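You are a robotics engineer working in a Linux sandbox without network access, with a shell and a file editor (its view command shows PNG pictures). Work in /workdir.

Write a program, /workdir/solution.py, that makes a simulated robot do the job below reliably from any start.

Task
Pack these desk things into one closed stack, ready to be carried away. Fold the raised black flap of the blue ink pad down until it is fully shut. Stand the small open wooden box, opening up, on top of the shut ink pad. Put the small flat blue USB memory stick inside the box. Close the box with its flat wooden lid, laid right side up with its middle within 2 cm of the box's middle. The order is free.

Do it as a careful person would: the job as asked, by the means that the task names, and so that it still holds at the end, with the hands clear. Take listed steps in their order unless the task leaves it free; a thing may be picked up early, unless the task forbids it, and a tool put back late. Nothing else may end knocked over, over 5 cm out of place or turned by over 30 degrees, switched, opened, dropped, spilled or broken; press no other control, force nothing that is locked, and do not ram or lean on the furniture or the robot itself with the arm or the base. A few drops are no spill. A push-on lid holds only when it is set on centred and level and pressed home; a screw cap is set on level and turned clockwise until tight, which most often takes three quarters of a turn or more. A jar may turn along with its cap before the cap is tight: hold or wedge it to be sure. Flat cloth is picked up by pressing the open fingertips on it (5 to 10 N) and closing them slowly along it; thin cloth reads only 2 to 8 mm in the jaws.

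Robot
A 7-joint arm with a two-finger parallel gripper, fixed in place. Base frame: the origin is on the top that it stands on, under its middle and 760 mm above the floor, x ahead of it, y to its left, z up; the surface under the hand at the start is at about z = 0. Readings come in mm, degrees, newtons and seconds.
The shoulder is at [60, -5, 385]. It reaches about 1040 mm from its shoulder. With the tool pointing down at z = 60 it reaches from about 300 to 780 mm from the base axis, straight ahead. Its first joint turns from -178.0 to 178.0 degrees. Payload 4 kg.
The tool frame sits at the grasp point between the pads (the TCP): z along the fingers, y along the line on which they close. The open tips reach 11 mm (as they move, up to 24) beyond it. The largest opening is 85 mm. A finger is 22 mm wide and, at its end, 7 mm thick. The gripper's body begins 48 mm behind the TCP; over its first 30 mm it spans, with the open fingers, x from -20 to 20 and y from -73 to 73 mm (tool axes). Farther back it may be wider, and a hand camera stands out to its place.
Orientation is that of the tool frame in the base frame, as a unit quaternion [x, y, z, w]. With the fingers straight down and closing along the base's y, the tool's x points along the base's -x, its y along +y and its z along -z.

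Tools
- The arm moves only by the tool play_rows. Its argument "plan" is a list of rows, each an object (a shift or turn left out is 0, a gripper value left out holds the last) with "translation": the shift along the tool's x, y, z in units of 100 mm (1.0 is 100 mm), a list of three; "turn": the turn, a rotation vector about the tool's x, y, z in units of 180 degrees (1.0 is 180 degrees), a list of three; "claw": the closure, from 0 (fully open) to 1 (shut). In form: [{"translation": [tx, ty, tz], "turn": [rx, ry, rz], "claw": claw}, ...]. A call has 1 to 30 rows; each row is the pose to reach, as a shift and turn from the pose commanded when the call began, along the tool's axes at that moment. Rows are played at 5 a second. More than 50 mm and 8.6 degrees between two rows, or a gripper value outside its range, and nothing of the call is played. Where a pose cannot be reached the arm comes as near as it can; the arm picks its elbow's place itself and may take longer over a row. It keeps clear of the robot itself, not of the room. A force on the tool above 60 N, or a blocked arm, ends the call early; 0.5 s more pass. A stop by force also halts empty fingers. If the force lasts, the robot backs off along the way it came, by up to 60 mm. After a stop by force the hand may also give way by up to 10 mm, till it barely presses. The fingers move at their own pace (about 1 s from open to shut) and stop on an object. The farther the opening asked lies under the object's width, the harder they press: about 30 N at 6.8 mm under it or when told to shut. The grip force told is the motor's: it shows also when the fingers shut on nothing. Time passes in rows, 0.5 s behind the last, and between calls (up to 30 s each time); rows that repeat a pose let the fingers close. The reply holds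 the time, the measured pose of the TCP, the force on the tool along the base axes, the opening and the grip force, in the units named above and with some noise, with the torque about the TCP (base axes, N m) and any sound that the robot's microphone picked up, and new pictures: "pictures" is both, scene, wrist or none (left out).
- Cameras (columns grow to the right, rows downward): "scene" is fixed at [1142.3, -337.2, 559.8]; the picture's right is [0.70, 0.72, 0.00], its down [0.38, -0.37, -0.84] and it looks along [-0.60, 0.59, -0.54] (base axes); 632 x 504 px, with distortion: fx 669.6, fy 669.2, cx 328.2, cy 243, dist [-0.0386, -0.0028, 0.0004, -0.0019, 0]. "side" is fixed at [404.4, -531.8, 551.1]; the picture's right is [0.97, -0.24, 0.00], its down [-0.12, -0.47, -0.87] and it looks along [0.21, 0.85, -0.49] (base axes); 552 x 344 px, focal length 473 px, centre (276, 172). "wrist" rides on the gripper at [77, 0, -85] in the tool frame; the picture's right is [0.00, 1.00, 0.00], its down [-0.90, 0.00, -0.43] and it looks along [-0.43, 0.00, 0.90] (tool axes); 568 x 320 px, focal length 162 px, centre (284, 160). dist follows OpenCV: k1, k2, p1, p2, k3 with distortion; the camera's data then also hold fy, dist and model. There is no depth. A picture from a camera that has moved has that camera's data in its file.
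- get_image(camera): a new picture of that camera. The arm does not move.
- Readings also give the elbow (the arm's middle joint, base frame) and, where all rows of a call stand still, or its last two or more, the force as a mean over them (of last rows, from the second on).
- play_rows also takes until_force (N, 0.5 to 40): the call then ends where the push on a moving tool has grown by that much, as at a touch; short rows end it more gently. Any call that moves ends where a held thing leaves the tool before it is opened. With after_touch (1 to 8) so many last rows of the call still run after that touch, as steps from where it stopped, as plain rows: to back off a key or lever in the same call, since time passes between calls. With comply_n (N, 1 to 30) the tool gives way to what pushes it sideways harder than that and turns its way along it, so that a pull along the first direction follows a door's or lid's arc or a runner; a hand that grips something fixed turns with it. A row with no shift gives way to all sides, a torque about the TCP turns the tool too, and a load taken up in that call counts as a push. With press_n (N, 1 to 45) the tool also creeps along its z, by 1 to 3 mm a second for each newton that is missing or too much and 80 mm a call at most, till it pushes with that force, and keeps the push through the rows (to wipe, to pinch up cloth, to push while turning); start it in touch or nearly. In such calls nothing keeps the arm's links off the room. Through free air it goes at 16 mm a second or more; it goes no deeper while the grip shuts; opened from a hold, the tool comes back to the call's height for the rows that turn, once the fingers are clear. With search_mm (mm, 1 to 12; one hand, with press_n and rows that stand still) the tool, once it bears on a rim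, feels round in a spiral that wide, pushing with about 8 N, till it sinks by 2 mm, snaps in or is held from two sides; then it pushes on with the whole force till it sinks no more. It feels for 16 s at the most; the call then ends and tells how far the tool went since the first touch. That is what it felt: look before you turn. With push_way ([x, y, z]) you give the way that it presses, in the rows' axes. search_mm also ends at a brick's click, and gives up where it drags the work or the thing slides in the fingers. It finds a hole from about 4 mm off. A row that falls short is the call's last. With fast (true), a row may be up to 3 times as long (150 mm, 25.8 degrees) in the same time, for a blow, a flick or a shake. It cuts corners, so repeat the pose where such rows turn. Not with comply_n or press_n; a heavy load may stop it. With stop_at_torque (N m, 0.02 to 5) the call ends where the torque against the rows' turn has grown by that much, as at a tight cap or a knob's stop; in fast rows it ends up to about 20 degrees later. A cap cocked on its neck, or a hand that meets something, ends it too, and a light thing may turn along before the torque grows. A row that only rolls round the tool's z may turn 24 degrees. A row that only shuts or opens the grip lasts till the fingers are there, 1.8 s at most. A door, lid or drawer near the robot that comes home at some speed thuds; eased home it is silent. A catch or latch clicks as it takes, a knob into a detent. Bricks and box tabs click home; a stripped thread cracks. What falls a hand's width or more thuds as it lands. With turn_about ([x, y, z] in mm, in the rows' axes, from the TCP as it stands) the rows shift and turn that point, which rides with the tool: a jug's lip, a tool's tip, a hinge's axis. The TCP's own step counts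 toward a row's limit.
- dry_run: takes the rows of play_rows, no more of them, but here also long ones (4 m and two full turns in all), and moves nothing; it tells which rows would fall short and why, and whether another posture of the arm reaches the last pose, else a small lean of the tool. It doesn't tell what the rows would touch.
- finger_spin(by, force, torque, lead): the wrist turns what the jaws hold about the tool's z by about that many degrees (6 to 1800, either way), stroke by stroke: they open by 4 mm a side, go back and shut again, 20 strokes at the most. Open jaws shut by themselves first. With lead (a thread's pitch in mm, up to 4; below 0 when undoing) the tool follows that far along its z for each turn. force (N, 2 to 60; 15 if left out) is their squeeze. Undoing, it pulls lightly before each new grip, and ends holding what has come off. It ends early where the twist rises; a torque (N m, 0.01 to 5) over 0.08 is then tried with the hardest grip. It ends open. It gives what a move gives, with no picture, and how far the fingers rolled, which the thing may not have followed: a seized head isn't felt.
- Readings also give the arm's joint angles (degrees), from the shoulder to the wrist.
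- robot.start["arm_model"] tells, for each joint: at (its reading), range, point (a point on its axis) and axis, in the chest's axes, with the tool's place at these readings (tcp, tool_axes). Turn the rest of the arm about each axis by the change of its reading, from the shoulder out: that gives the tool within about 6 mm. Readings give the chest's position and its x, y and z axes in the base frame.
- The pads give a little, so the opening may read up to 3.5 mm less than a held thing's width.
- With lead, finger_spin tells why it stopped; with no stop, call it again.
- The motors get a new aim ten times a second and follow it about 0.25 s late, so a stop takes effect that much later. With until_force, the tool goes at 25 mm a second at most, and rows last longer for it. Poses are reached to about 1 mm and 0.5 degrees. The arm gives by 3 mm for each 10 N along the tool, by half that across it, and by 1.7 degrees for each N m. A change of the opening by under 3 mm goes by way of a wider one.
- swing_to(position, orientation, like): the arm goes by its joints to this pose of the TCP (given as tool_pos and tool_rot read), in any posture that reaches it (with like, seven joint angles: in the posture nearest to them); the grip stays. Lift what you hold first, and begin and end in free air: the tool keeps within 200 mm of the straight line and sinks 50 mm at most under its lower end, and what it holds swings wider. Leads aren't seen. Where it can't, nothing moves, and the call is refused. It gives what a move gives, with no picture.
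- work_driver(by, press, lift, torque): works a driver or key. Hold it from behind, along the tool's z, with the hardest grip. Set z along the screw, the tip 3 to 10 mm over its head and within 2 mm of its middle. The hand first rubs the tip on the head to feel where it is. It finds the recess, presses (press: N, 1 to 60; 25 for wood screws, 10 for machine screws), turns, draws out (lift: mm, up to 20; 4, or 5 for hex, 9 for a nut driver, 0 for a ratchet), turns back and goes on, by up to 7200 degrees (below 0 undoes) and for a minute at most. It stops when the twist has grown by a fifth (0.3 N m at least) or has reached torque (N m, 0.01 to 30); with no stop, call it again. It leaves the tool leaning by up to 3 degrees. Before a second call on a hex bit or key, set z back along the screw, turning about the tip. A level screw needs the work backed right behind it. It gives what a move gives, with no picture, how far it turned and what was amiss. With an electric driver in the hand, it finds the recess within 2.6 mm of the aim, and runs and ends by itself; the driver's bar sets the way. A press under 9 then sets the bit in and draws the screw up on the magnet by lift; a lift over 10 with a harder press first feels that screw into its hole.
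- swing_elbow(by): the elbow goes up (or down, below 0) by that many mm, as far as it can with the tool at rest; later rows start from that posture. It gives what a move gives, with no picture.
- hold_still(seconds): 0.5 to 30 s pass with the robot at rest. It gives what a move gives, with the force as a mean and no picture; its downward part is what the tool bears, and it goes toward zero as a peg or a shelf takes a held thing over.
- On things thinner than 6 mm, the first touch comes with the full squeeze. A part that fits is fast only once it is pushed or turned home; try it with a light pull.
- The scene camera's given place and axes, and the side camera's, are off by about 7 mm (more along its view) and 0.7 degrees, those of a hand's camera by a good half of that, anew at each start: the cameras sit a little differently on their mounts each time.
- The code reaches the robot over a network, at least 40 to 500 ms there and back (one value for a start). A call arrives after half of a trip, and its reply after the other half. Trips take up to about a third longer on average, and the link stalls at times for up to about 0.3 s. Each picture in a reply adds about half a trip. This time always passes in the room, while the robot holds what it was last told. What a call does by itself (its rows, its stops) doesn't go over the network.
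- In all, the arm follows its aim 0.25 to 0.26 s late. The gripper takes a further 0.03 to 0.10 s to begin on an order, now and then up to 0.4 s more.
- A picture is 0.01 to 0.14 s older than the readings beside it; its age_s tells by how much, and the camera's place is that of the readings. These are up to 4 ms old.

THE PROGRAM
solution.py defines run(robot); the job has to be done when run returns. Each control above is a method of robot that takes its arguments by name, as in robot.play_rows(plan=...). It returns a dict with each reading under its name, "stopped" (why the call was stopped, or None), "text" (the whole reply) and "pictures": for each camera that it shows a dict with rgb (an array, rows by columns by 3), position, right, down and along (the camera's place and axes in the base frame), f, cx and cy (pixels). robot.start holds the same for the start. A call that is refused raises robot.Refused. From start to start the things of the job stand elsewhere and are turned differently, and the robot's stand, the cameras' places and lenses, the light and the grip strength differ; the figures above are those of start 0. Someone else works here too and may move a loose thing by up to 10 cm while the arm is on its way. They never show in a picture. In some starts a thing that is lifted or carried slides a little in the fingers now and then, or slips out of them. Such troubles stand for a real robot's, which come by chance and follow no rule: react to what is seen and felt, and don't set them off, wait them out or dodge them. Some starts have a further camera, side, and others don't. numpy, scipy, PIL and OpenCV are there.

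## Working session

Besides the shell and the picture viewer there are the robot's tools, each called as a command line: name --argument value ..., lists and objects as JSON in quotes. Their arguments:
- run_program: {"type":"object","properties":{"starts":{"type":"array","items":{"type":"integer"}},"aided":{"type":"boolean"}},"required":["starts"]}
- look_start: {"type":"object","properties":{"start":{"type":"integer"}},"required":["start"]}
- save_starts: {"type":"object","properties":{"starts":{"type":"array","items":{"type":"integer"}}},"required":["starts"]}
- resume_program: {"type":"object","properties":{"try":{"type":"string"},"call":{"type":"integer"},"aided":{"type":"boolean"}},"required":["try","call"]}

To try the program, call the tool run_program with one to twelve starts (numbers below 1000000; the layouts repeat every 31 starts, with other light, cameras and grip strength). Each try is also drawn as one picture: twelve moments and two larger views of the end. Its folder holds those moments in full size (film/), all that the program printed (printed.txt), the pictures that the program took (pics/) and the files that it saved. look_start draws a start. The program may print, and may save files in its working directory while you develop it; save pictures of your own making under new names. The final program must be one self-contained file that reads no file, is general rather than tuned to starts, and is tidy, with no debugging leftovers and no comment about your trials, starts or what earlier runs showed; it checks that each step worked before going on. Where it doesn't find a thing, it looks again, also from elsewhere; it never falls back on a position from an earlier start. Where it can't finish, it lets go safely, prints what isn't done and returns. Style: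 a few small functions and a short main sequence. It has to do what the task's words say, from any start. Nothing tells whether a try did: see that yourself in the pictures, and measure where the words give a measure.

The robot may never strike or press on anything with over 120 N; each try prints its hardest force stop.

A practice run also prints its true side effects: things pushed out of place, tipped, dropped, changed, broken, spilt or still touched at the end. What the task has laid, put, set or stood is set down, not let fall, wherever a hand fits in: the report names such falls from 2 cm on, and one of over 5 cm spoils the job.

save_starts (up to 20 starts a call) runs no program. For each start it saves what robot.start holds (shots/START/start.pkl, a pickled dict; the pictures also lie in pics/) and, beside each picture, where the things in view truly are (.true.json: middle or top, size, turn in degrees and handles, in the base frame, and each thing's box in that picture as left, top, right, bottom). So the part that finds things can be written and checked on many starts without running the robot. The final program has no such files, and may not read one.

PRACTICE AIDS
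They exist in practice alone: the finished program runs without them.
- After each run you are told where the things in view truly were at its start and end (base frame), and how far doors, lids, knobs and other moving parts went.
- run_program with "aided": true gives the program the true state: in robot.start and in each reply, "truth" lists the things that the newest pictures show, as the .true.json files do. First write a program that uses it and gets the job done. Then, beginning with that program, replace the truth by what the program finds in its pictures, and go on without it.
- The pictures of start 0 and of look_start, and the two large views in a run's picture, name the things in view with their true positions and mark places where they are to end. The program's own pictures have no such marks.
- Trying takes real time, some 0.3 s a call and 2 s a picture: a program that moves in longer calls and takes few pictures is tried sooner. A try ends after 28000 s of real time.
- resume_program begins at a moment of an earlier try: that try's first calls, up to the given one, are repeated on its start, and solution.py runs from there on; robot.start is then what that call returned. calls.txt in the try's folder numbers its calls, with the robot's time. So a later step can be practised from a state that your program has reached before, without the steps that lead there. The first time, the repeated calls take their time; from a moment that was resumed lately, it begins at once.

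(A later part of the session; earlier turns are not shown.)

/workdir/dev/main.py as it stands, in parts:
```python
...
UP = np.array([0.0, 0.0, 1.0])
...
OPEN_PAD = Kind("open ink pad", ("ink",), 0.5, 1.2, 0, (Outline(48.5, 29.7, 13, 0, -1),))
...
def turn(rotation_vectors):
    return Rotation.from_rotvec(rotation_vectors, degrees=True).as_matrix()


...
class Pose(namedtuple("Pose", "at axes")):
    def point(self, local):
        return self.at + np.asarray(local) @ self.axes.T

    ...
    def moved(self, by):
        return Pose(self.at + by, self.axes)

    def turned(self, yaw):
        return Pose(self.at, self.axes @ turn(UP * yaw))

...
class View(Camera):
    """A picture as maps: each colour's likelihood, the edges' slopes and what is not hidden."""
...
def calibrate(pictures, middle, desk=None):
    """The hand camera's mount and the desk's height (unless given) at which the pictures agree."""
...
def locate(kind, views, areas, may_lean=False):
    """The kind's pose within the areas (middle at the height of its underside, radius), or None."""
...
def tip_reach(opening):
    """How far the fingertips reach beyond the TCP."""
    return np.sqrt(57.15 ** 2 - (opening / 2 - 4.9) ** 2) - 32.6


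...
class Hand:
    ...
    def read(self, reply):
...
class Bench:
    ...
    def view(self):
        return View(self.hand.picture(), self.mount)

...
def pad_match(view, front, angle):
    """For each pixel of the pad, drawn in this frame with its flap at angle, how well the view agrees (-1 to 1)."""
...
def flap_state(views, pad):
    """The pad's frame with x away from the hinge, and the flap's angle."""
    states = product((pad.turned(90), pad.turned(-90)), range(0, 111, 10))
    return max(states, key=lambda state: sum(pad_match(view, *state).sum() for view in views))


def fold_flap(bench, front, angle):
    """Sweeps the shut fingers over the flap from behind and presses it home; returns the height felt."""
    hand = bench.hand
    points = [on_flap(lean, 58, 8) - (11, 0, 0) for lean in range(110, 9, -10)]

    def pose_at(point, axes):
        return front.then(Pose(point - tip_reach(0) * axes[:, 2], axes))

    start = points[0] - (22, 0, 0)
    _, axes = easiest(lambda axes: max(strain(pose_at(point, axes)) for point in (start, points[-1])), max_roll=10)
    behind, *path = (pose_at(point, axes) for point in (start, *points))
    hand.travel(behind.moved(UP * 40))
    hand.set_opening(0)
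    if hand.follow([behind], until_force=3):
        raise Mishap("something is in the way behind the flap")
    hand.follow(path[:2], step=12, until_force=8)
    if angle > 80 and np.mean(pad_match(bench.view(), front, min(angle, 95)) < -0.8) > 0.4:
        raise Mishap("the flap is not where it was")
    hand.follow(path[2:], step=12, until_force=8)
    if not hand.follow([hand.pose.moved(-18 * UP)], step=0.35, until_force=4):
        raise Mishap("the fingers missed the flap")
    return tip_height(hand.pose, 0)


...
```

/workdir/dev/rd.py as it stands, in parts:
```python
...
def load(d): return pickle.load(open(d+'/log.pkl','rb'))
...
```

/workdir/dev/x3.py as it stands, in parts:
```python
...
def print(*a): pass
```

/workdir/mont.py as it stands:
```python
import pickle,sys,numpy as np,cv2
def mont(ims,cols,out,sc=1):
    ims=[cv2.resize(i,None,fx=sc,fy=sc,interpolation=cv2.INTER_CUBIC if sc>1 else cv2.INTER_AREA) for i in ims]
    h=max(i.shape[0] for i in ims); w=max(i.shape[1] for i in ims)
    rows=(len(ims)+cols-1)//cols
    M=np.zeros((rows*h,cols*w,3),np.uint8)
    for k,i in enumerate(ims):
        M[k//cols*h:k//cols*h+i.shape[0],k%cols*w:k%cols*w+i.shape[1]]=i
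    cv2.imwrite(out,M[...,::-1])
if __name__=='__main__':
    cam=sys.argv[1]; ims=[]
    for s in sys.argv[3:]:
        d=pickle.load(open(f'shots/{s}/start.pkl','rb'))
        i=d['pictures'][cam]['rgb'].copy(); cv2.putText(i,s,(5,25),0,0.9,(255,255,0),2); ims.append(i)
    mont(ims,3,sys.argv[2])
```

```bash
cd /workdir && cat dev/rd.py | head -30; cat > dev/ev12.py <<'EOF'
# collect mid-sweep views of unaided runs
import sys, glob, json, pickle; sys.path[:0]=['dev','.']
from main import *
from PIL import Image
def pic(path, opening):
    p=json.load(open(path[:-4]+'.json')); p['rgb']=np.array(Image.open(path).convert('RGB'))
    r,d,a=(np.array(p[k]) for k in ('right','down','along'))
    x=-0.9026*d-0.4305*a; z=-0.4305*d+0.9026*a
    axes=np.column_stack([x,r,z]); pose=Pose(np.array(p['position'])-axes@[77,0,-85],axes)
    gap, tip = opening / 2 - 1, tip_reach(opening) + 2
    finger = np.array([(12, gap + 10, tip), (12, gap, tip), (-12, gap, tip), (-12, gap, -35),(-12, 0, -35), (-12, 0, -60), (20, 80, -60), (16, 45 + gap / 2, -25)])
    p['hidden']=[pose.point(finger*(1,s,1)) for s in (-1,1)]; p['pose']=pose
    return p
if __name__=='__main__':
  out=[]
  for d in sys.argv[2:]:
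    W=sorted(glob.glob(d+'/pics/*_wrist.png'))[1:]
    S=[pic(w,85) for w in W[:4]]
    mount,desk=calibrate(S,S[-1]['pose'].at)
    for k in range(6,len(W)):
        p=pic(W[k],0.5)
        if p['pose'].at[2]>desk+75: continue
        V=[View(pic(w,85),mount) for w in W[k-2:k]]
        near=np.r_[pic(W[k-1],85)['pose'].at[:2],desk]
        pad=locate(OPEN_PAD,V,[(near,200)])
        if pad is None: break
        front,angle=flap_state(V,pad)
        v=View(p,mount); m=pad_match(v,front,min(angle,95))
        print(d[-3:],W[k][-13:-10],angle,len(m),'bad %.2f'%np.mean(m<-0.8),flush=True)
        out.append(dict(name=d[-3:],pic=p,mount=mount,front=tuple(front),angle=angle,ok=True))
        if 'flap is not' not in open(d+'/printed.txt').read() or k>12: break
  pickle.dump(out,open(sys.argv[1],'wb'))
EOF
(python dev/ev12.py /tmp/ms31.pkl runs/031_start* > /tmp/o31 2>&1 &  python dev/ev12.py /tmp/ms32.pkl runs/032_start* > /tmp/o32 2>&1; wait); cat /tmp/o31 /tmp/o32
```

```text
import sys; sys.path[:0]=['dev','.']
import pickle,glob,json,time,os
from main import *
from mont import mont
np.set_printoptions(precision=1,suppress=True,linewidth=200)
KINDS={k.name:k for k in (OPEN_PAD,HALF_SHUT_PAD,PAD,BOX,STICK,LID)}
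NAME={OPEN_PAD:'ink pad',HALF_SHUT_PAD:'ink pad',PAD:'ink pad',BOX:'wooden card box',STICK:'blue memory stick',LID:'wooden lid'}
HZ={'ink pad':6.5,'wooden card box':12,'blue memory stick':5,'wooden lid':4}
def load(d): return pickle.load(open(d+'/log.pkl','rb'))
def true(kind,T):
    t=T[NAME[kind]]; at=np.array(t['centre'],float); at[2]-=HZ[t['name']]; R=turn(UP*(t['yaw']+90*(kind is STICK)))
    at=np.array(t['centre'],float)-HZ[t['name']]*UP
    if kind is STICK: at=at-6*R[:,0]
    return Pose(at,R),t['tilt']
def P(x): return None if x is None else Pose(x[1],x[2])
def err(kind,pose,T):
    tp,tilt=true(kind,T)
    if kind is STICK and (pose.at-tp.at)@tp.axes[:,0]>6: tp=tp.moved(12*tp.axes[:,0])
    if kind is not STICK and tilt>3: tp=Pose(tp.at+HZ[NAME[kind]]*(UP-pose.axes[:,2]),tp.axes)
    return np.r_[(pose.at-tp.at)@tp.axes,wrap(bearing(pose.axes[:,0])-bearing(tp.axes[:,0]),180),pose.tilt(),tilt]
def lamp(log,s):
    lay=s%31; best=1e9,0
    if lay in (2,26): return best
    cab=lay in (1,6,12,18,20,21,22,23,30); dx=200 if lay in (0,8,9,10) else -200 if lay==29 else 0
    f=lambda p: np.array([1100-p[0],(450 if lay in(18,23) else 400)-p[1],p[2]-40.]) if cab else np.array(p,float)+(dx,-50*(lay==0),0)
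    S=[(f((788,413,456))*(1-t)+f((790,378,337))*t,27+41*t) for t in np.linspace(0,1,9)]
    for e in log:
        if e[0]!='call': continue
        r=e[3]; h=Pose(np.array(r['tool_pos']),Rotation.from_quat(r['tool_rot']).as_matrix()); W=h.point(-HAND_LENGTH*UP); E=np.array(r['elbow'])
        pts=[(a+(b-a)*t,48,n) for a,b,n in((SHOULDER,E,'upper'),(E,W,'fore'),(W,h.point(-60*UP),'hand')) for t in np.linspace(0,1,25)]+[(h.point((70,0,-168)),28,'module')]
198 099 0 16499 bad 0.01
199 114 0 5151 bad 0.02
200 104 0 2711 bad 0.08
numpy/_core/fromnumeric.py:3860: RuntimeWarning: Mean of empty slice.
  return _methods._mean(a, axis=axis, dtype=dtype,
numpy/_core/_methods.py:144: RuntimeWarning: invalid value encountered in scalar divide
  ret = ret.dtype.type(ret / rcount)
201 096 0 0 bad nan
202 102 0 1502 bad 0.00
203 102 0 0 bad nan
204 099 0 5930 bad 0.00
205 102 0 1340 bad 0.04
206 095 0 11067 bad 0.02
207 095 0 7647 bad 0.01
numpy/_core/fromnumeric.py:3860: RuntimeWarning: Mean of empty slice.
  return _methods._mean(a, axis=axis, dtype=dtype,
numpy/_core/_methods.py:144: RuntimeWarning: invalid value encountered in scalar divide
  ret = ret.dtype.type(ret / rcount)
210 092 0 0 bad nan
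211 094 0 4224 bad 0.04
212 097 0 8321 bad 0.03
213 097 0 922 bad 0.00
214 096 0 104 bad 0.00
215 094 0 2890 bad 0.01
216 089 0 11531 bad 0.02
217 103 0 946 bad 0.00
219 102 0 3602 bad 0.01
220 095 0 800 bad 0.04
```

```bash
cd /workdir && sed -i 's/desk+75/desk+100/' dev/ev12.py && (python dev/ev12.py /tmp/ms31.pkl runs/031_start* > /tmp/o31 2>&1 &  python dev/ev12.py /tmp/ms32.pkl runs/032_start* > /tmp/o32 2>&1; wait); cat /tmp/o31 /tmp/o32
```

```text
198 055 110 13261 bad 0.05
199 057 110 1147 bad 0.04
200 062 110 16963 bad 0.11
201 054 110 835 bad 0.06
202 059 110 768 bad 0.05
203 056 110 17171 bad 0.09
204 056 110 13834 bad 0.07
205 055 110 990 bad 0.05
206 050 110 12442 bad 0.08
207 053 110 15965 bad 0.06
208 058 110 14098 bad 0.08
209 051 110 14393 bad 0.06
210 052 110 1907 bad 0.03
211 056 110 16947 bad 0.05
212 054 110 13535 bad 0.07
213 053 110 13498 bad 0.12
214 058 110 15622 bad 0.05
215 055 110 16981 bad 0.06
216 051 110 127 bad 0.34
217 059 110 11107 bad 0.10
218 055 110 160 bad 0.54
218 078 100 121 bad 0.58
218 101 100 210 bad 0.35
219 059 110 13888 bad 0.06
220 049 110 820 bad 0.03
221 049 110 15758 bad 0.05
```

```bash
cd /workdir && cat > dev/ev13.py <<'EOF'
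import sys, pickle; sys.path[:0]=['dev','.']
from main import *
import main; sys.modules['__main__'].Pose=Pose
D=pickle.load(open('/tmp/ms31.pkl','rb'))+pickle.load(open('/tmp/ms32.pkl','rb'))
rng=np.random.default_rng(0); T=[]
for e in D:
    v=View(e['pic'],e['mount']); front=Pose(*e['front'])
    m=pad_match(v,front,95); own=((m<-0.8).sum(),len(m)); R=[]
    for _ in range(60):
        f=front.moved(turn(UP*rng.uniform(0,360))[:,0]*rng.uniform(50,90)).turned(rng.uniform(-15,15))
        m=pad_match(v,f,95); R.append(((m<-0.8).sum(),len(m)))
    R=np.array(R); T.append(R)
    print(e['name'],own,'caught old %.2f new %.2f'%(np.mean(R[:,0]>0.4*R[:,1]),np.mean(R[:,0]>0.4*R[:,1]+150)))
R=np.concatenate(T); print(np.mean(R[:,0]>0.4*R[:,1]),np.mean(R[:,0]>0.4*R[:,1]+150))
EOF
python dev/ev13.py | sed 's/np.int64//'
```

```text
198 ((644), 13261) caught old 1.00 new 1.00
199 ((48), 1147) caught old 0.77 new 0.73
200 ((1861), 16963) caught old 1.00 new 1.00
201 ((53), 835) caught old 0.72 new 0.67
202 ((36), 768) caught old 0.83 new 0.68
203 ((1506), 17171) caught old 1.00 new 1.00
204 ((906), 13834) caught old 1.00 new 1.00
205 ((45), 990) caught old 0.83 new 0.78
206 ((945), 12442) caught old 1.00 new 1.00
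207 ((951), 15965) caught old 1.00 new 1.00
208 ((1136), 14098) caught old 1.00 new 1.00
209 ((860), 14393) caught old 1.00 new 1.00
210 ((61), 1907) caught old 0.70 new 0.67
211 ((930), 16947) caught old 1.00 new 1.00
212 ((988), 13535) caught old 1.00 new 1.00
213 ((1656), 13498) caught old 1.00 new 1.00
214 ((748), 15622) caught old 1.00 new 1.00
215 ((1071), 16981) caught old 1.00 new 1.00
216 ((43), 127) caught old 0.63 new 0.58
217 ((1160), 11107) caught old 1.00 new 1.00
218 ((86), 160) caught old 0.68 new 0.65
218 ((70), 121) caught old 0.77 new 0.70
218 ((73), 210) caught old 0.60 new 0.53
219 ((875), 13888) caught old 1.00 new 1.00
220 ((21), 820) caught old 0.77 new 0.72
221 ((730), 15758) caught old 1.00 new 1.00
0.8961538461538462 0.8737179487179487
```

```bash
cd /workdir && python - <<'EOF'
p='dev/main.py'; s=open(p).read()
old='''    if angle > 80 and np.mean(pad_match(bench.view(), front, min(angle, 95)) < -0.8) > 0.4:
'''
new='''    wrong = pad_match(bench.view(), front, min(angle, 95)) < -0.8
    if angle > 80 and wrong.sum() > 150 + 0.4 * len(wrong):
'''
assert s.count(old)==1
open(p,'w').write(s.replace(old,new))
EOF
cp dev/main.py dev/main_v8.py && cp dev/main.py solution.py && python -c "import solution" && diff dev/main_v7.py solution.py
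```

```text
602c602,603
<     if angle > 80 and np.mean(pad_match(bench.view(), front, min(angle, 95)) < -0.8) > 0.4:
---
>     wrong = pad_match(bench.view(), front, min(angle, 95)) < -0.8
>     if angle > 80 and wrong.sum() > 150 + 0.4 * len(wrong):
```

run_program --starts '[247,249,222,223,224,225,226,227,228,229,230,231]'

```text
start 247: the program ran to its end; ended at 289 s after 201 calls; force stops 0; side effects: none; picture: runs/033_start247/film.png
truly, at the start (base frame, mm): ink pad lid middle [683.0, 268.0, 1.0], turned to 110.1 degrees (shut 0.0, open 180.0); wooden card box middle [551.0, 200.0, -28.0], turned 175.0 degrees; ink pad middle [678.0, 214.0, -33.0], turned -6.0 degrees; blue memory stick middle [480.0, 308.0, -35.0], turned 180.0 degrees; wooden lid middle [640.0, 305.0, -36.0], turned 180.0 degrees; lid middle [630.0, -180.0, 170.0], turned 180.0 degrees; spray bottle trigger middle [695.0, -137.0, 140.0], turned to -0.0 degrees (shut 0.0, open 20.0); water bottle middle [630.0, -180.0, 67.0], turned 180.0 degrees; microfibre cloth middle [523.0, -69.0, -37.0]; desk mains plug middle [520.0, -288.0, 130.0], turned 180.0 degrees; spray bottle middle [725.0, -145.0, 72.0], turned -15.0 degrees; cordless desk lamp middle [310.0, -101.0, 188.0], turned 180.0 degrees; battery pack middle [790.0, 0.0, -12.0], turned 180.0 degrees; battery pack middle [800.0, -70.0, -12.0], turned -170.0 degrees; desk mains cord middle [483.0, -237.0, -27.0]; desk lamp switch middle [263.0, -173.0, -18.0], slid to -0.0 (shut 0.0, open 2.0)
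truly, at the end (base frame, mm): ink pad lid middle [678.0, 213.0, -26.0], turned to -0.0 degrees (shut 0.0, open 180.0); wooden card box middle [679.0, 211.0, -12.0], turned 175.0 degrees; ink pad middle [678.0, 213.0, -33.0], turned -4.0 degrees; blue memory stick middle [673.0, 211.0, -15.0], turned 86.0 degrees; wooden lid middle [679.0, 211.0, 1.0], turned 174.0 degrees; battery pack middle [790.0, 0.0, -12.0], turned 180.0 degrees; microfibre cloth middle [523.0, -69.0, -37.0]; battery pack middle [800.0, -70.0, -12.0], turned -170.0 degrees; keyboard middle [970.0, 165.0, -27.0], turned -179.0 degrees; spray bottle trigger middle [695.0, -137.0, 140.0], turned to -0.0 degrees (shut 0.0, open 20.0); battery charger middle [880.0, -50.0, -23.0], turned 180.0 degrees; spray bottle middle [725.0, -145.0, 72.0], turned -15.0 degrees; water bottle middle [630.0, -180.0, 67.0], turned 180.0 degrees; lid middle [630.0, -180.0, 170.0], turned 180.0 degrees; sponge middle [240.0, 175.0, -24.0]
truly, parts that move: ink pad lid turns from 0 (shut) to 180 (open) degrees: 110.1 at the start, -0 to 110.1 on the way, -0 at the end; spray bottle trigger turns from 0 (shut) to 20 (open) degrees: -0 at the start, -0 to -0 on the way, -0 at the end; desk lamp switch slides from 0 (shut) to 2 (open) mm: -0 at the start, -0 to -0 on the way, -0 at the end
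Trying again: the box is not where it was
The stack is packed.

start 249: the program ran to its end; ended at 321 s after 214 calls; force stops 0; side effects: none; picture: runs/033_start249/film.png
truly, at the start (base frame, mm): ink pad lid middle [682.0, 139.0, 1.0], turned to 110.1 degrees (shut 0.0, open 180.0); wooden card box middle [478.0, 79.0, -28.0], turned -13.0 degrees; ink pad middle [628.0, 147.0, -33.0], turned -98.0 degrees; blue memory stick middle [480.0, 308.0, -35.0], turned 180.0 degrees; wooden lid middle [553.0, 336.0, -36.0], turned 180.0 degrees; lid middle [630.0, -180.0, 170.0], turned 180.0 degrees; spray bottle trigger middle [695.0, -137.0, 140.0], turned to -0.0 degrees (shut 0.0, open 20.0); water bottle middle [630.0, -180.0, 67.0], turned 180.0 degrees; microfibre cloth middle [523.0, -69.0, -37.0]; desk mains plug middle [520.0, -288.0, 130.0], turned 180.0 degrees; spray bottle middle [725.0, -145.0, 72.0], turned -15.0 degrees; cordless desk lamp middle [310.0, -101.0, 188.0], turned 180.0 degrees; desk mains cord middle [483.0, -237.0, -27.0]; battery pack middle [790.0, 0.0, -12.0], turned 180.0 degrees; battery pack middle [800.0, -70.0, -12.0], turned -170.0 degrees; desk lamp switch middle [263.0, -173.0, -18.0], slid to -0.0 (shut 0.0, open 2.0)
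truly, at the end (base frame, mm): ink pad lid middle [627.0, 147.0, -26.0], turned to -0.0 degrees (shut 0.0, open 180.0); wooden card box middle [625.0, 148.0, -12.0], turned 82.0 degrees; ink pad middle [627.0, 147.0, -33.0], turned -98.0 degrees; blue memory stick middle [622.0, 144.0, -15.0], turned 172.0 degrees; wooden lid middle [625.0, 148.0, 1.0], turned -98.0 degrees; battery pack middle [790.0, 0.0, -12.0], turned 180.0 degrees; microfibre cloth middle [523.0, -69.0, -37.0]; spray bottle trigger middle [695.0, -137.0, 140.0], turned to -0.0 degrees (shut 0.0, open 20.0); battery pack middle [800.0, -70.0, -12.0], turned -170.0 degrees; spray bottle middle [725.0, -145.0, 72.0], turned -15.0 degrees; water bottle middle [630.0, -180.0, 67.0], turned 180.0 degrees; lid middle [630.0, -180.0, 170.0], turned 180.0 degrees; battery charger middle [880.0, -50.0, -23.0], turned 180.0 degrees; keyboard middle [970.0, 165.0, -27.0], turned -179.0 degrees; orange memory stick middle [980.0, 41.0, -35.0], turned -160.0 degrees; sponge middle [240.0, 175.0, -24.0]
truly, parts that move: ink pad lid turns from 0 (shut) to 180 (open) degrees: 110.1 at the start, -0 to 110.1 on the way, -0 at the end; spray bottle trigger turns from 0 (shut) to 20 (open) degrees: -0 at the start, -0 to -0 on the way, -0 at the end; desk lamp switch slides from 0 (shut) to 2 (open) mm: -0 at the start, -0 to -0 on the way, -0 at the end
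Trying again: the box is not where it was
The stack is packed.

start 222: the program ran to its end; ended at 248 s after 188 calls; force stops 0; side effects: none; picture: runs/033_start222/film.png
truly, at the start (base frame, mm): ink pad lid middle [493.0, 85.0, 41.0], turned to 110.1 degrees (shut 0.0, open 180.0); wooden card box middle [618.0, 278.0, 12.0], turned 155.0 degrees; ink pad middle [438.0, 82.0, 7.0], turned -86.0 degrees; blue memory stick middle [620.0, 92.0, 5.0], turned 0.0 degrees; wooden lid middle [387.0, -29.0, 4.0], turned 0.0 degrees; spray bottle trigger middle [405.0, 537.0, 180.0], turned to -0.0 degrees (shut 0.0, open 20.0); lid middle [470.0, 580.0, 210.0], turned 0.0 degrees; battery pack middle [310.0, 400.0, 28.0], turned 0.0 degrees; spray bottle middle [375.0, 545.0, 112.0], turned 165.0 degrees; battery pack middle [300.0, 470.0, 28.0], turned 10.0 degrees; water bottle middle [470.0, 580.0, 107.0], turned 0.0 degrees; microfibre cloth middle [577.0, 469.0, 3.0]; battery charger middle [220.0, 450.0, 17.0], turned 0.0 degrees; desk mains plug middle [580.0, 688.0, 170.0], turned 0.0 degrees; orange memory stick middle [120.0, 358.0, 5.0], turned 20.0 degrees; keyboard middle [130.0, 235.0, 13.0], turned 1.0 degrees
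truly, at the end (base frame, mm): ink pad lid middle [439.0, 81.0, 14.0], turned to -0.0 degrees (shut 0.0, open 180.0); wooden card box middle [442.0, 82.0, 28.0], turned -87.0 degrees; ink pad middle [439.0, 81.0, 7.0], turned -86.0 degrees; blue memory stick middle [442.0, 86.0, 25.0], turned 4.0 degrees; wooden lid middle [443.0, 81.0, 41.0], turned 93.0 degrees; battery pack middle [310.0, 400.0, 28.0], turned 0.0 degrees; keyboard middle [130.0, 235.0, 13.0], turned 1.0 degrees; battery pack middle [300.0, 470.0, 28.0], turned 10.0 degrees; microfibre cloth middle [577.0, 469.0, 3.0]; orange memory stick middle [120.0, 358.0, 5.0], turned 20.0 degrees
truly, parts that move: ink pad lid turns from 0 (shut) to 180 (open) degrees: 110.1 at the start, -0 to 110.1 on the way, -0 at the end; spray bottle trigger turns from 0 (shut) to 20 (open) degrees: -0 at the start, -0 to -0 on the way, -0 at the end; desk lamp switch slides from 0 (shut) to 2 (open) mm: -0 at the start, -0 to -0 on the way, -0 at the end
The stack is packed.

start 223: the program ran to its end; ended at 280 s after 215 calls; force stops 0; side effects: none; picture: runs/033_start223/film.png
truly, at the start (base frame, mm): ink pad lid middle [646.0, 232.0, 1.0], turned to 110.1 degrees (shut 0.0, open 180.0); wooden card box middle [483.0, 151.0, -28.0], turned -149.0 degrees; ink pad middle [669.0, 182.0, -33.0], turned 24.0 degrees; blue memory stick middle [480.0, 308.0, -35.0], turned 180.0 degrees; wooden lid middle [707.0, 283.0, -36.0], turned 180.0 degrees; sponge middle [240.0, 175.0, -24.0]; cordless desk lamp middle [310.0, -101.0, 188.0], turned 180.0 degrees; microfibre cloth middle [523.0, -69.0, -37.0]
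truly, at the end (base frame, mm): ink pad lid middle [670.0, 181.0, -26.0], turned to -0.0 degrees (shut 0.0, open 180.0); wooden card box middle [668.0, 186.0, -12.0], turned -156.0 degrees; ink pad middle [670.0, 181.0, -33.0], turned 24.0 degrees; blue memory stick middle [663.0, 185.0, -15.0], turned 115.0 degrees; wooden lid middle [668.0, 186.0, 1.0], turned -155.0 degrees; battery pack middle [790.0, 0.0, -12.0], turned 180.0 degrees; battery pack middle [800.0, -70.0, -12.0], turned -170.0 degrees; microfibre cloth middle [523.0, -69.0, -37.0]; spray bottle trigger middle [695.0, -137.0, 140.0], turned to -0.0 degrees (shut 0.0, open 20.0); spray bottle middle [725.0, -145.0, 72.0], turned -15.0 degrees; keyboard middle [970.0, 165.0, -27.0], turned -179.0 degrees; battery charger middle [880.0, -50.0, -23.0], turned 180.0 degrees; lid middle [630.0, -180.0, 170.0], turned 180.0 degrees; water bottle middle [630.0, -180.0, 67.0], turned 180.0 degrees; orange memory stick middle [980.0, 41.0, -35.0], turned -160.0 degrees; sponge middle [240.0, 175.0, -24.0]
truly, parts that move: ink pad lid turns from 0 (shut) to 180 (open) degrees: 110.1 at the start, -0 to 110.1 on the way, -0 at the end; spray bottle trigger turns from 0 (shut) to 20 (open) degrees: -0 at the start, -0 to -0 on the way, -0 at the end; desk lamp switch slides from 0 (shut) to 2 (open) mm: -0 at the start, -0 to -0 on the way, -0 at the end
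Trying again: the lid is not where it was
The stack is packed.

start 224: the program ran to its end; ended at 280 s after 203 calls; force stops 0; side effects: none; picture: runs/033_start224/film.png
truly, at the start (base frame, mm): ink pad lid middle [586.0, 254.0, 41.0], turned to 110.1 degrees (shut 0.0, open 180.0); wooden card box middle [640.0, 300.0, 12.0], turned 0.0 degrees; ink pad middle [597.0, 200.0, 7.0], turned 11.0 degrees; blue memory stick middle [620.0, 92.0, 5.0], turned 0.0 degrees; wooden lid middle [487.0, 34.0, 4.0], turned 0.0 degrees; spray bottle trigger middle [405.0, 537.0, 180.0], turned to -0.0 degrees (shut 0.0, open 20.0); battery pack middle [310.0, 400.0, 28.0], turned 0.0 degrees; lid middle [470.0, 580.0, 210.0], turned 0.0 degrees; spray bottle middle [375.0, 545.0, 112.0], turned 165.0 degrees; battery pack middle [300.0, 470.0, 28.0], turned 10.0 degrees; battery charger middle [220.0, 450.0, 17.0], turned 0.0 degrees; water bottle middle [470.0, 580.0, 107.0], turned 0.0 degrees; keyboard middle [130.0, 235.0, 13.0], turned 1.0 degrees; microfibre cloth middle [577.0, 469.0, 3.0]; orange memory stick middle [120.0, 358.0, 5.0], turned 20.0 degrees; desk mains plug middle [580.0, 688.0, 170.0], turned 0.0 degrees
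truly, at the end (base frame, mm): ink pad lid middle [597.0, 200.0, 14.0], turned to -0.0 degrees (shut 0.0, open 180.0); wooden card box middle [598.0, 199.0, 28.0], turned 12.0 degrees; ink pad middle [597.0, 200.0, 7.0], turned 11.0 degrees; blue memory stick middle [601.0, 200.0, 25.0], turned -79.0 degrees; wooden lid middle [598.0, 199.0, 41.0], turned 12.0 degrees; microfibre cloth middle [577.0, 469.0, 3.0]; sponge middle [860.0, 225.0, 16.0]; battery pack middle [310.0, 400.0, 28.0], turned 0.0 degrees; lid middle [470.0, 580.0, 210.0], turned 0.0 degrees; water bottle middle [470.0, 580.0, 107.0], turned 0.0 degrees; battery pack middle [300.0, 470.0, 28.0], turned 10.0 degrees; cordless desk lamp middle [790.0, 501.0, 228.0], turned 0.0 degrees; spray bottle middle [375.0, 545.0, 112.0], turned 165.0 degrees
truly, parts that move: ink pad lid turns from 0 (shut) to 180 (open) degrees: 110.1 at the start, -0 to 110.1 on the way, -0 at the end; spray bottle trigger turns from 0 (shut) to 20 (open) degrees: -0 at the start, -0 to -0 on the way, -0 at the end
The stack is packed.

start 225: the program ran to its end; ended at 342 s after 188 calls; force stops 0; side effects: none; picture: runs/033_start225/film.png
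truly, at the start (base frame, mm): ink pad lid middle [681.0, 217.0, 41.0], turned to 110.1 degrees (shut 0.0, open 180.0); wooden card box middle [768.0, 333.0, 12.0], turned -17.0 degrees; ink pad middle [627.0, 228.0, 7.0], turned -102.0 degrees; blue memory stick middle [820.0, 92.0, 5.0], turned 0.0 degrees; wooden lid middle [536.0, 108.0, 4.0], turned 0.0 degrees; keyboard middle [330.0, 235.0, 13.0], turned 1.0 degrees; battery pack middle [510.0, 400.0, 28.0], turned 0.0 degrees
truly, at the end (base frame, mm): ink pad lid middle [626.0, 228.0, 14.0], turned to -0.0 degrees (shut 0.0, open 180.0); wooden card box middle [624.0, 227.0, 28.0], turned 78.0 degrees; ink pad middle [626.0, 228.0, 7.0], turned -102.0 degrees; blue memory stick middle [624.0, 232.0, 25.0], turned -10.0 degrees; wooden lid middle [624.0, 227.0, 41.0], turned 78.0 degrees; battery pack middle [510.0, 400.0, 28.0], turned 0.0 degrees; battery pack middle [500.0, 470.0, 28.0], turned 10.0 degrees; spray bottle trigger middle [605.0, 537.0, 180.0], turned to -0.0 degrees (shut 0.0, open 20.0); keyboard middle [330.0, 235.0, 13.0], turned 1.0 degrees; microfibre cloth middle [777.0, 469.0, 3.0]; battery charger middle [420.0, 450.0, 17.0], turned 0.0 degrees; spray bottle middle [575.0, 545.0, 112.0], turned 165.0 degrees; orange memory stick middle [320.0, 358.0, 5.0], turned 20.0 degrees; lid middle [670.0, 580.0, 210.0], turned 0.0 degrees; water bottle middle [670.0, 580.0, 107.0], turned 0.0 degrees
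truly, parts that move: ink pad lid turns from 0 (shut) to 180 (open) degrees: 110.1 at the start, -0 to 110.1 on the way, -0 at the end; spray bottle trigger turns from 0 (shut) to 20 (open) degrees: -0 at the start, -0 to -0 on the way, -0 at the end; backup key slides from 0 (shut) to 2 (open) mm: -0 at the start, -0 to -0 on the way, -0 at the end
The stack is packed.

start 226: the program ran to its end; ended at 273 s after 199 calls; force stops 0; side effects: none; picture: runs/033_start226/film.png
truly, at the start (base frame, mm): ink pad lid middle [667.0, 196.0, 41.0], turned to 110.1 degrees (shut 0.0, open 180.0); wooden card box middle [830.0, 217.0, 12.0], turned 173.0 degrees; ink pad middle [645.0, 246.0, 7.0], turned -157.0 degrees; blue memory stick middle [820.0, 92.0, 5.0], turned 0.0 degrees; wooden lid middle [784.0, 10.0, 4.0], turned 0.0 degrees; battery charger middle [420.0, 450.0, 17.0], turned 0.0 degrees; orange memory stick middle [320.0, 358.0, 5.0], turned 20.0 degrees; battery pack middle [510.0, 400.0, 28.0], turned 0.0 degrees; battery pack middle [500.0, 470.0, 28.0], turned 10.0 degrees; keyboard middle [330.0, 235.0, 13.0], turned 1.0 degrees; backup key middle [226.0, 418.0, 30.0], slid to -0.0 (shut 0.0, open 2.0); spray bottle trigger middle [605.0, 537.0, 180.0], turned to -0.0 degrees (shut 0.0, open 20.0); spray bottle middle [575.0, 545.0, 112.0], turned 165.0 degrees; backup hub middle [200.0, 410.0, 14.0], turned 0.0 degrees; pen middle [315.0, 535.0, 5.0], turned 17.0 degrees; sticky notes middle [300.0, 598.0, 5.0], turned 12.0 degrees
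truly, at the end (base frame, mm): ink pad lid middle [643.0, 243.0, 14.0], turned to -0.0 degrees (shut 0.0, open 180.0); wooden card box middle [645.0, 243.0, 28.0], turned -157.0 degrees; ink pad middle [643.0, 243.0, 7.0], turned -157.0 degrees; blue memory stick middle [649.0, 244.0, 25.0], turned -67.0 degrees; wooden lid middle [644.0, 242.0, 41.0], turned 22.0 degrees; battery pack middle [510.0, 400.0, 28.0], turned 0.0 degrees; battery pack middle [500.0, 470.0, 28.0], turned 10.0 degrees; spray bottle trigger middle [605.0, 537.0, 180.0], turned to -0.0 degrees (shut 0.0, open 20.0); microfibre cloth middle [777.0, 469.0, 3.0]; spray bottle middle [575.0, 545.0, 112.0], turned 165.0 degrees; battery charger middle [420.0, 450.0, 17.0], turned 0.0 degrees; keyboard middle [330.0, 235.0, 13.0], turned 1.0 degrees; water bottle middle [670.0, 580.0, 107.0], turned 0.0 degrees; lid middle [670.0, 580.0, 210.0], turned 0.0 degrees; orange memory stick middle [320.0, 358.0, 5.0], turned 20.0 degrees
truly, parts that move: ink pad lid turns from 0 (shut) to 180 (open) degrees: 110.1 at the start, -0 to 110.1 on the way, -0 at the end; backup key slides from 0 (shut) to 2 (open) mm: -0 at the start, -0 to -0 on the way, -0 at the end; spray bottle trigger turns from 0 (shut) to 20 (open) degrees: -0 at the start, -0 to -0 on the way, -0 at the end
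Trying again: the thing slipped out of the fingers
The stack is packed.

start 227: the program ran to its end; ended at 263 s after 183 calls; force stops 0; side effects: none; picture: runs/033_start227/film.png
truly, at the start (base frame, mm): ink pad lid middle [772.0, 51.0, 41.0], turned to 110.1 degrees (shut 0.0, open 180.0); wooden card box middle [833.0, 268.0, 12.0], turned -16.0 degrees; ink pad middle [724.0, 76.0, 7.0], turned -118.0 degrees; blue memory stick middle [820.0, 92.0, 5.0], turned 0.0 degrees; wooden lid middle [539.0, 21.0, 4.0], turned 0.0 degrees; keyboard middle [330.0, 235.0, 13.0], turned 1.0 degrees; orange memory stick middle [320.0, 358.0, 5.0], turned 20.0 degrees; battery pack middle [510.0, 400.0, 28.0], turned 0.0 degrees; battery charger middle [420.0, 450.0, 17.0], turned 0.0 degrees; backup key middle [226.0, 418.0, 30.0], slid to -0.0 (shut 0.0, open 2.0); backup hub middle [200.0, 410.0, 14.0], turned 0.0 degrees; battery pack middle [500.0, 470.0, 28.0], turned 10.0 degrees
truly, at the end (base frame, mm): ink pad lid middle [723.0, 76.0, 14.0], turned to -0.0 degrees (shut 0.0, open 180.0); wooden card box middle [721.0, 77.0, 28.0], turned 63.0 degrees; ink pad middle [723.0, 76.0, 7.0], turned -118.0 degrees; blue memory stick middle [722.0, 80.0, 25.0], turned -25.0 degrees; wooden lid middle [721.0, 78.0, 41.0], turned 63.0 degrees; sponge middle [1060.0, 225.0, 16.0]; battery pack middle [510.0, 400.0, 28.0], turned 0.0 degrees; keyboard middle [330.0, 235.0, 13.0], turned 1.0 degrees
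truly, parts that move: ink pad lid turns from 0 (shut) to 180 (open) degrees: 110.1 at the start, -0 to 110.1 on the way, -0 at the end; backup key slides from 0 (shut) to 2 (open) mm: -0 at the start, -0 to -0 on the way, -0 at the end; spray bottle trigger turns from 0 (shut) to 20 (open) degrees: -0 at the start, -0 to -0 on the way, -0 at the end
The stack is packed.

start 228: the program ran to its end; ended at 295 s after 177 calls; force stops 0; side effects: none; picture: runs/033_start228/film.png
truly, at the start (base frame, mm): ink pad lid middle [473.0, 209.0, 41.0], turned to 110.1 degrees (shut 0.0, open 180.0); wooden card box middle [584.0, 257.0, 12.0], turned -115.0 degrees; ink pad middle [437.0, 250.0, 7.0], turned -139.0 degrees; blue memory stick middle [620.0, 92.0, 5.0], turned 0.0 degrees; wooden lid middle [546.0, 112.0, 4.0], turned 0.0 degrees; battery pack middle [310.0, 400.0, 28.0], turned 0.0 degrees; spray bottle trigger middle [405.0, 537.0, 180.0], turned to -0.0 degrees (shut 0.0, open 20.0); keyboard middle [130.0, 235.0, 13.0], turned 1.0 degrees; battery pack middle [300.0, 470.0, 28.0], turned 10.0 degrees; battery charger middle [220.0, 450.0, 17.0], turned 0.0 degrees; spray bottle middle [375.0, 545.0, 112.0], turned 165.0 degrees; lid middle [470.0, 580.0, 210.0], turned 0.0 degrees; orange memory stick middle [120.0, 358.0, 5.0], turned 20.0 degrees; microfibre cloth middle [577.0, 469.0, 3.0]; water bottle middle [470.0, 580.0, 107.0], turned 0.0 degrees
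truly, at the end (base frame, mm): ink pad lid middle [438.0, 250.0, 14.0], turned to -0.0 degrees (shut 0.0, open 180.0); wooden card box middle [439.0, 251.0, 28.0], turned -139.0 degrees; ink pad middle [438.0, 250.0, 7.0], turned -139.0 degrees; blue memory stick middle [440.0, 254.0, 25.0], turned -49.0 degrees; wooden lid middle [440.0, 251.0, 41.0], turned 41.0 degrees; battery pack middle [310.0, 400.0, 28.0], turned 0.0 degrees; battery pack middle [300.0, 470.0, 28.0], turned 10.0 degrees; spray bottle trigger middle [405.0, 537.0, 180.0], turned to -0.0 degrees (shut 0.0, open 20.0); microfibre cloth middle [577.0, 469.0, 3.0]; spray bottle middle [375.0, 545.0, 112.0], turned 165.0 degrees; battery charger middle [220.0, 450.0, 17.0], turned 0.0 degrees; keyboard middle [130.0, 235.0, 13.0], turned 1.0 degrees; lid middle [470.0, 580.0, 210.0], turned 0.0 degrees; water bottle middle [470.0, 580.0, 107.0], turned 0.0 degrees; orange memory stick middle [120.0, 358.0, 5.0], turned 20.0 degrees
truly, parts that move: ink pad lid turns from 0 (shut) to 180 (open) degrees: 110.1 at the start, -0 to 110.1 on the way, -0 at the end; spray bottle trigger turns from 0 (shut) to 20 (open) degrees: -0 at the start, -0 to -0 on the way, -0 at the end; desk lamp switch slides from 0 (shut) to 2 (open) mm: -0 at the start, -0 to -0 on the way, -0 at the end
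The stack is packed.

start 229: the program ran to its end; ended at 287 s after 207 calls; force stops 0; side effects: none; picture: runs/033_start229/film.png
truly, at the start (base frame, mm): ink pad lid middle [624.0, 189.0, 1.0], turned to 110.1 degrees (shut 0.0, open 180.0); wooden card box middle [533.0, 133.0, -28.0], turned 90.0 degrees; ink pad middle [668.0, 157.0, -33.0], turned 54.0 degrees; blue memory stick middle [480.0, 308.0, -35.0], turned -180.0 degrees; wooden lid middle [600.0, 385.0, -36.0], turned -180.0 degrees; sponge middle [240.0, 175.0, -24.0]
truly, at the end (base frame, mm): ink pad lid middle [669.0, 157.0, -26.0], turned to -0.0 degrees (shut 0.0, open 180.0); wooden card box middle [669.0, 158.0, -12.0], turned 54.0 degrees; ink pad middle [669.0, 157.0, -33.0], turned 54.0 degrees; blue memory stick middle [663.0, 154.0, -15.0], turned 142.0 degrees; wooden lid middle [669.0, 157.0, 1.0], turned -126.0 degrees; battery pack middle [790.0, 0.0, -12.0], turned -180.0 degrees; battery pack middle [800.0, -70.0, -12.0], turned -170.0 degrees; spray bottle trigger middle [695.0, -137.0, 140.0], turned to -0.0 degrees (shut 0.0, open 20.0); microfibre cloth middle [523.0, -69.0, -37.0]; spray bottle middle [725.0, -145.0, 72.0], turned -15.0 degrees; battery charger middle [880.0, -50.0, -23.0], turned 180.0 degrees; water bottle middle [630.0, -180.0, 67.0], turned -180.0 degrees; lid middle [630.0, -180.0, 170.0], turned 180.0 degrees; keyboard middle [970.0, 165.0, -27.0], turned -179.0 degrees; orange memory stick middle [980.0, 42.0, -35.0], turned -160.0 degrees; desk mains cord middle [483.0, -237.0, -27.0]
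truly, parts that move: ink pad lid turns from 0 (shut) to 180 (open) degrees: 110.1 at the start, -0 to 110.1 on the way, -0 at the end; spray bottle trigger turns from 0 (shut) to 20 (open) degrees: -0 at the start, -0 to -0 on the way, -0 at the end
Trying again: the box is not where it was
The stack is packed.

start 230: the program ran to its end; ended at 251 s after 186 calls; force stops 0; side effects: none; picture: runs/033_start230/film.png
truly, at the start (base frame, mm): ink pad lid middle [542.0, 204.0, 41.0], turned to 110.1 degrees (shut 0.0, open 180.0); wooden card box middle [630.0, 253.0, 12.0], turned 128.0 degrees; ink pad middle [488.0, 198.0, 7.0], turned -84.0 degrees; blue memory stick middle [620.0, 92.0, 5.0], turned 0.0 degrees; wooden lid middle [450.0, 7.0, 4.0], turned 0.0 degrees
truly, at the end (base frame, mm): ink pad lid middle [488.0, 198.0, 14.0], turned to -0.0 degrees (shut 0.0, open 180.0); wooden card box middle [491.0, 200.0, 28.0], turned -82.0 degrees; ink pad middle [488.0, 198.0, 7.0], turned -84.0 degrees; blue memory stick middle [490.0, 203.0, 25.0], turned 6.0 degrees; wooden lid middle [491.0, 199.0, 41.0], turned 98.0 degrees; battery pack middle [310.0, 400.0, 28.0], turned 0.0 degrees; microfibre cloth middle [577.0, 469.0, 3.0]; spray bottle trigger middle [405.0, 537.0, 180.0], turned to -0.0 degrees (shut 0.0, open 20.0); battery pack middle [300.0, 470.0, 28.0], turned 10.0 degrees; spray bottle middle [375.0, 545.0, 112.0], turned 165.0 degrees; keyboard middle [130.0, 235.0, 13.0], turned 1.0 degrees; sponge middle [860.0, 225.0, 16.0]; water bottle middle [470.0, 580.0, 107.0], turned 0.0 degrees; battery charger middle [220.0, 450.0, 17.0], turned 0.0 degrees
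truly, parts that move: ink pad lid turns from 0 (shut) to 180 (open) degrees: 110.1 at the start, -0 to 110.1 on the way, -0 at the end; spray bottle trigger turns from 0 (shut) to 20 (open) degrees: -0 at the start, -0 to -0 on the way, -0 at the end; desk lamp switch slides from 0 (shut) to 2 (open) mm: -0 at the start, -0 to -0 on the way, -0 at the end
The stack is packed.

start 231: the program ran to its end; ended at 250 s after 187 calls; force stops 0; side effects: none; picture: runs/033_start231/film.png
truly, at the start (base frame, mm): ink pad lid middle [602.0, 145.0, 41.0], turned to 110.1 degrees (shut 0.0, open 180.0); wooden card box middle [622.0, 336.0, 12.0], turned 34.0 degrees; ink pad middle [627.0, 194.0, 7.0], turned 153.0 degrees; blue memory stick middle [620.0, 92.0, 5.0], turned 0.0 degrees; wooden lid middle [448.0, 12.0, 4.0], turned 0.0 degrees
truly, at the end (base frame, mm): ink pad lid middle [627.0, 194.0, 14.0], turned to -0.0 degrees (shut 0.0, open 180.0); wooden card box middle [630.0, 195.0, 28.0], turned -27.0 degrees; ink pad middle [627.0, 194.0, 7.0], turned 153.0 degrees; blue memory stick middle [633.0, 193.0, 25.0], turned -117.0 degrees; wooden lid middle [630.0, 195.0, 41.0], turned -28.0 degrees; sponge middle [860.0, 225.0, 16.0]; microfibre cloth middle [577.0, 469.0, 3.0]; battery pack middle [310.0, 400.0, 28.0], turned 0.0 degrees; cordless desk lamp middle [790.0, 501.0, 228.0], turned 0.0 degrees; spray bottle trigger middle [405.0, 537.0, 180.0], turned to -0.0 degrees (shut 0.0, open 20.0); lid middle [470.0, 580.0, 210.0], turned 0.0 degrees; water bottle middle [470.0, 580.0, 107.0], turned 0.0 degrees; spray bottle middle [375.0, 545.0, 112.0], turned 165.0 degrees; battery pack middle [300.0, 470.0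, 28.0], turned 10.0 degrees
truly, parts that move: ink pad lid turns from 0 (shut) to 180 (open) degrees: 110.1 at the start, -0 to 110.1 on the way, -0 at the end; spray bottle trigger turns from 0 (shut) to 20 (open) degrees: -0 at the start, -0 to -0 on the way, -0 at the end; desk lamp switch slides from 0 (shut) to 2 (open) mm: -0 at the start, -0 to -0 on the way, -0 at the end
The stack is packed.
```

```bash
cd /workdir; python - <<'EOF'
import glob,json
from PIL import Image
rows=[]
for s in (247,249,229):
    W=sorted(glob.glob(f'runs/033_start{s}/pics/*_wrist.png'))[1:]
    z=[json.load(open(w[:-4]+'.json'))['position'][2] for w in W]
    k=next(i for i in range(9,len(W)) if z[i]<z[i-1]-40)
    print(s,k,[round(v) for v in z[k-2:k+4]])
    rows.append([W[k-1],W[k],W[k+2]])
m=Image.new('RGB',(3*426,3*240))
for j,r in enumerate(rows):
    for i,w in enumerate(r): m.paste(Image.open(w).resize((426,240)),(i*426,j*240))
m.save('/tmp/m.png')
EOF
```

```text
247 13 [154, 155, 85, 161, 160, 153]
249 13 [147, 148, 71, 156, 155, 147]
229 13 [155, 153, 79, 155, 154, 154]
```

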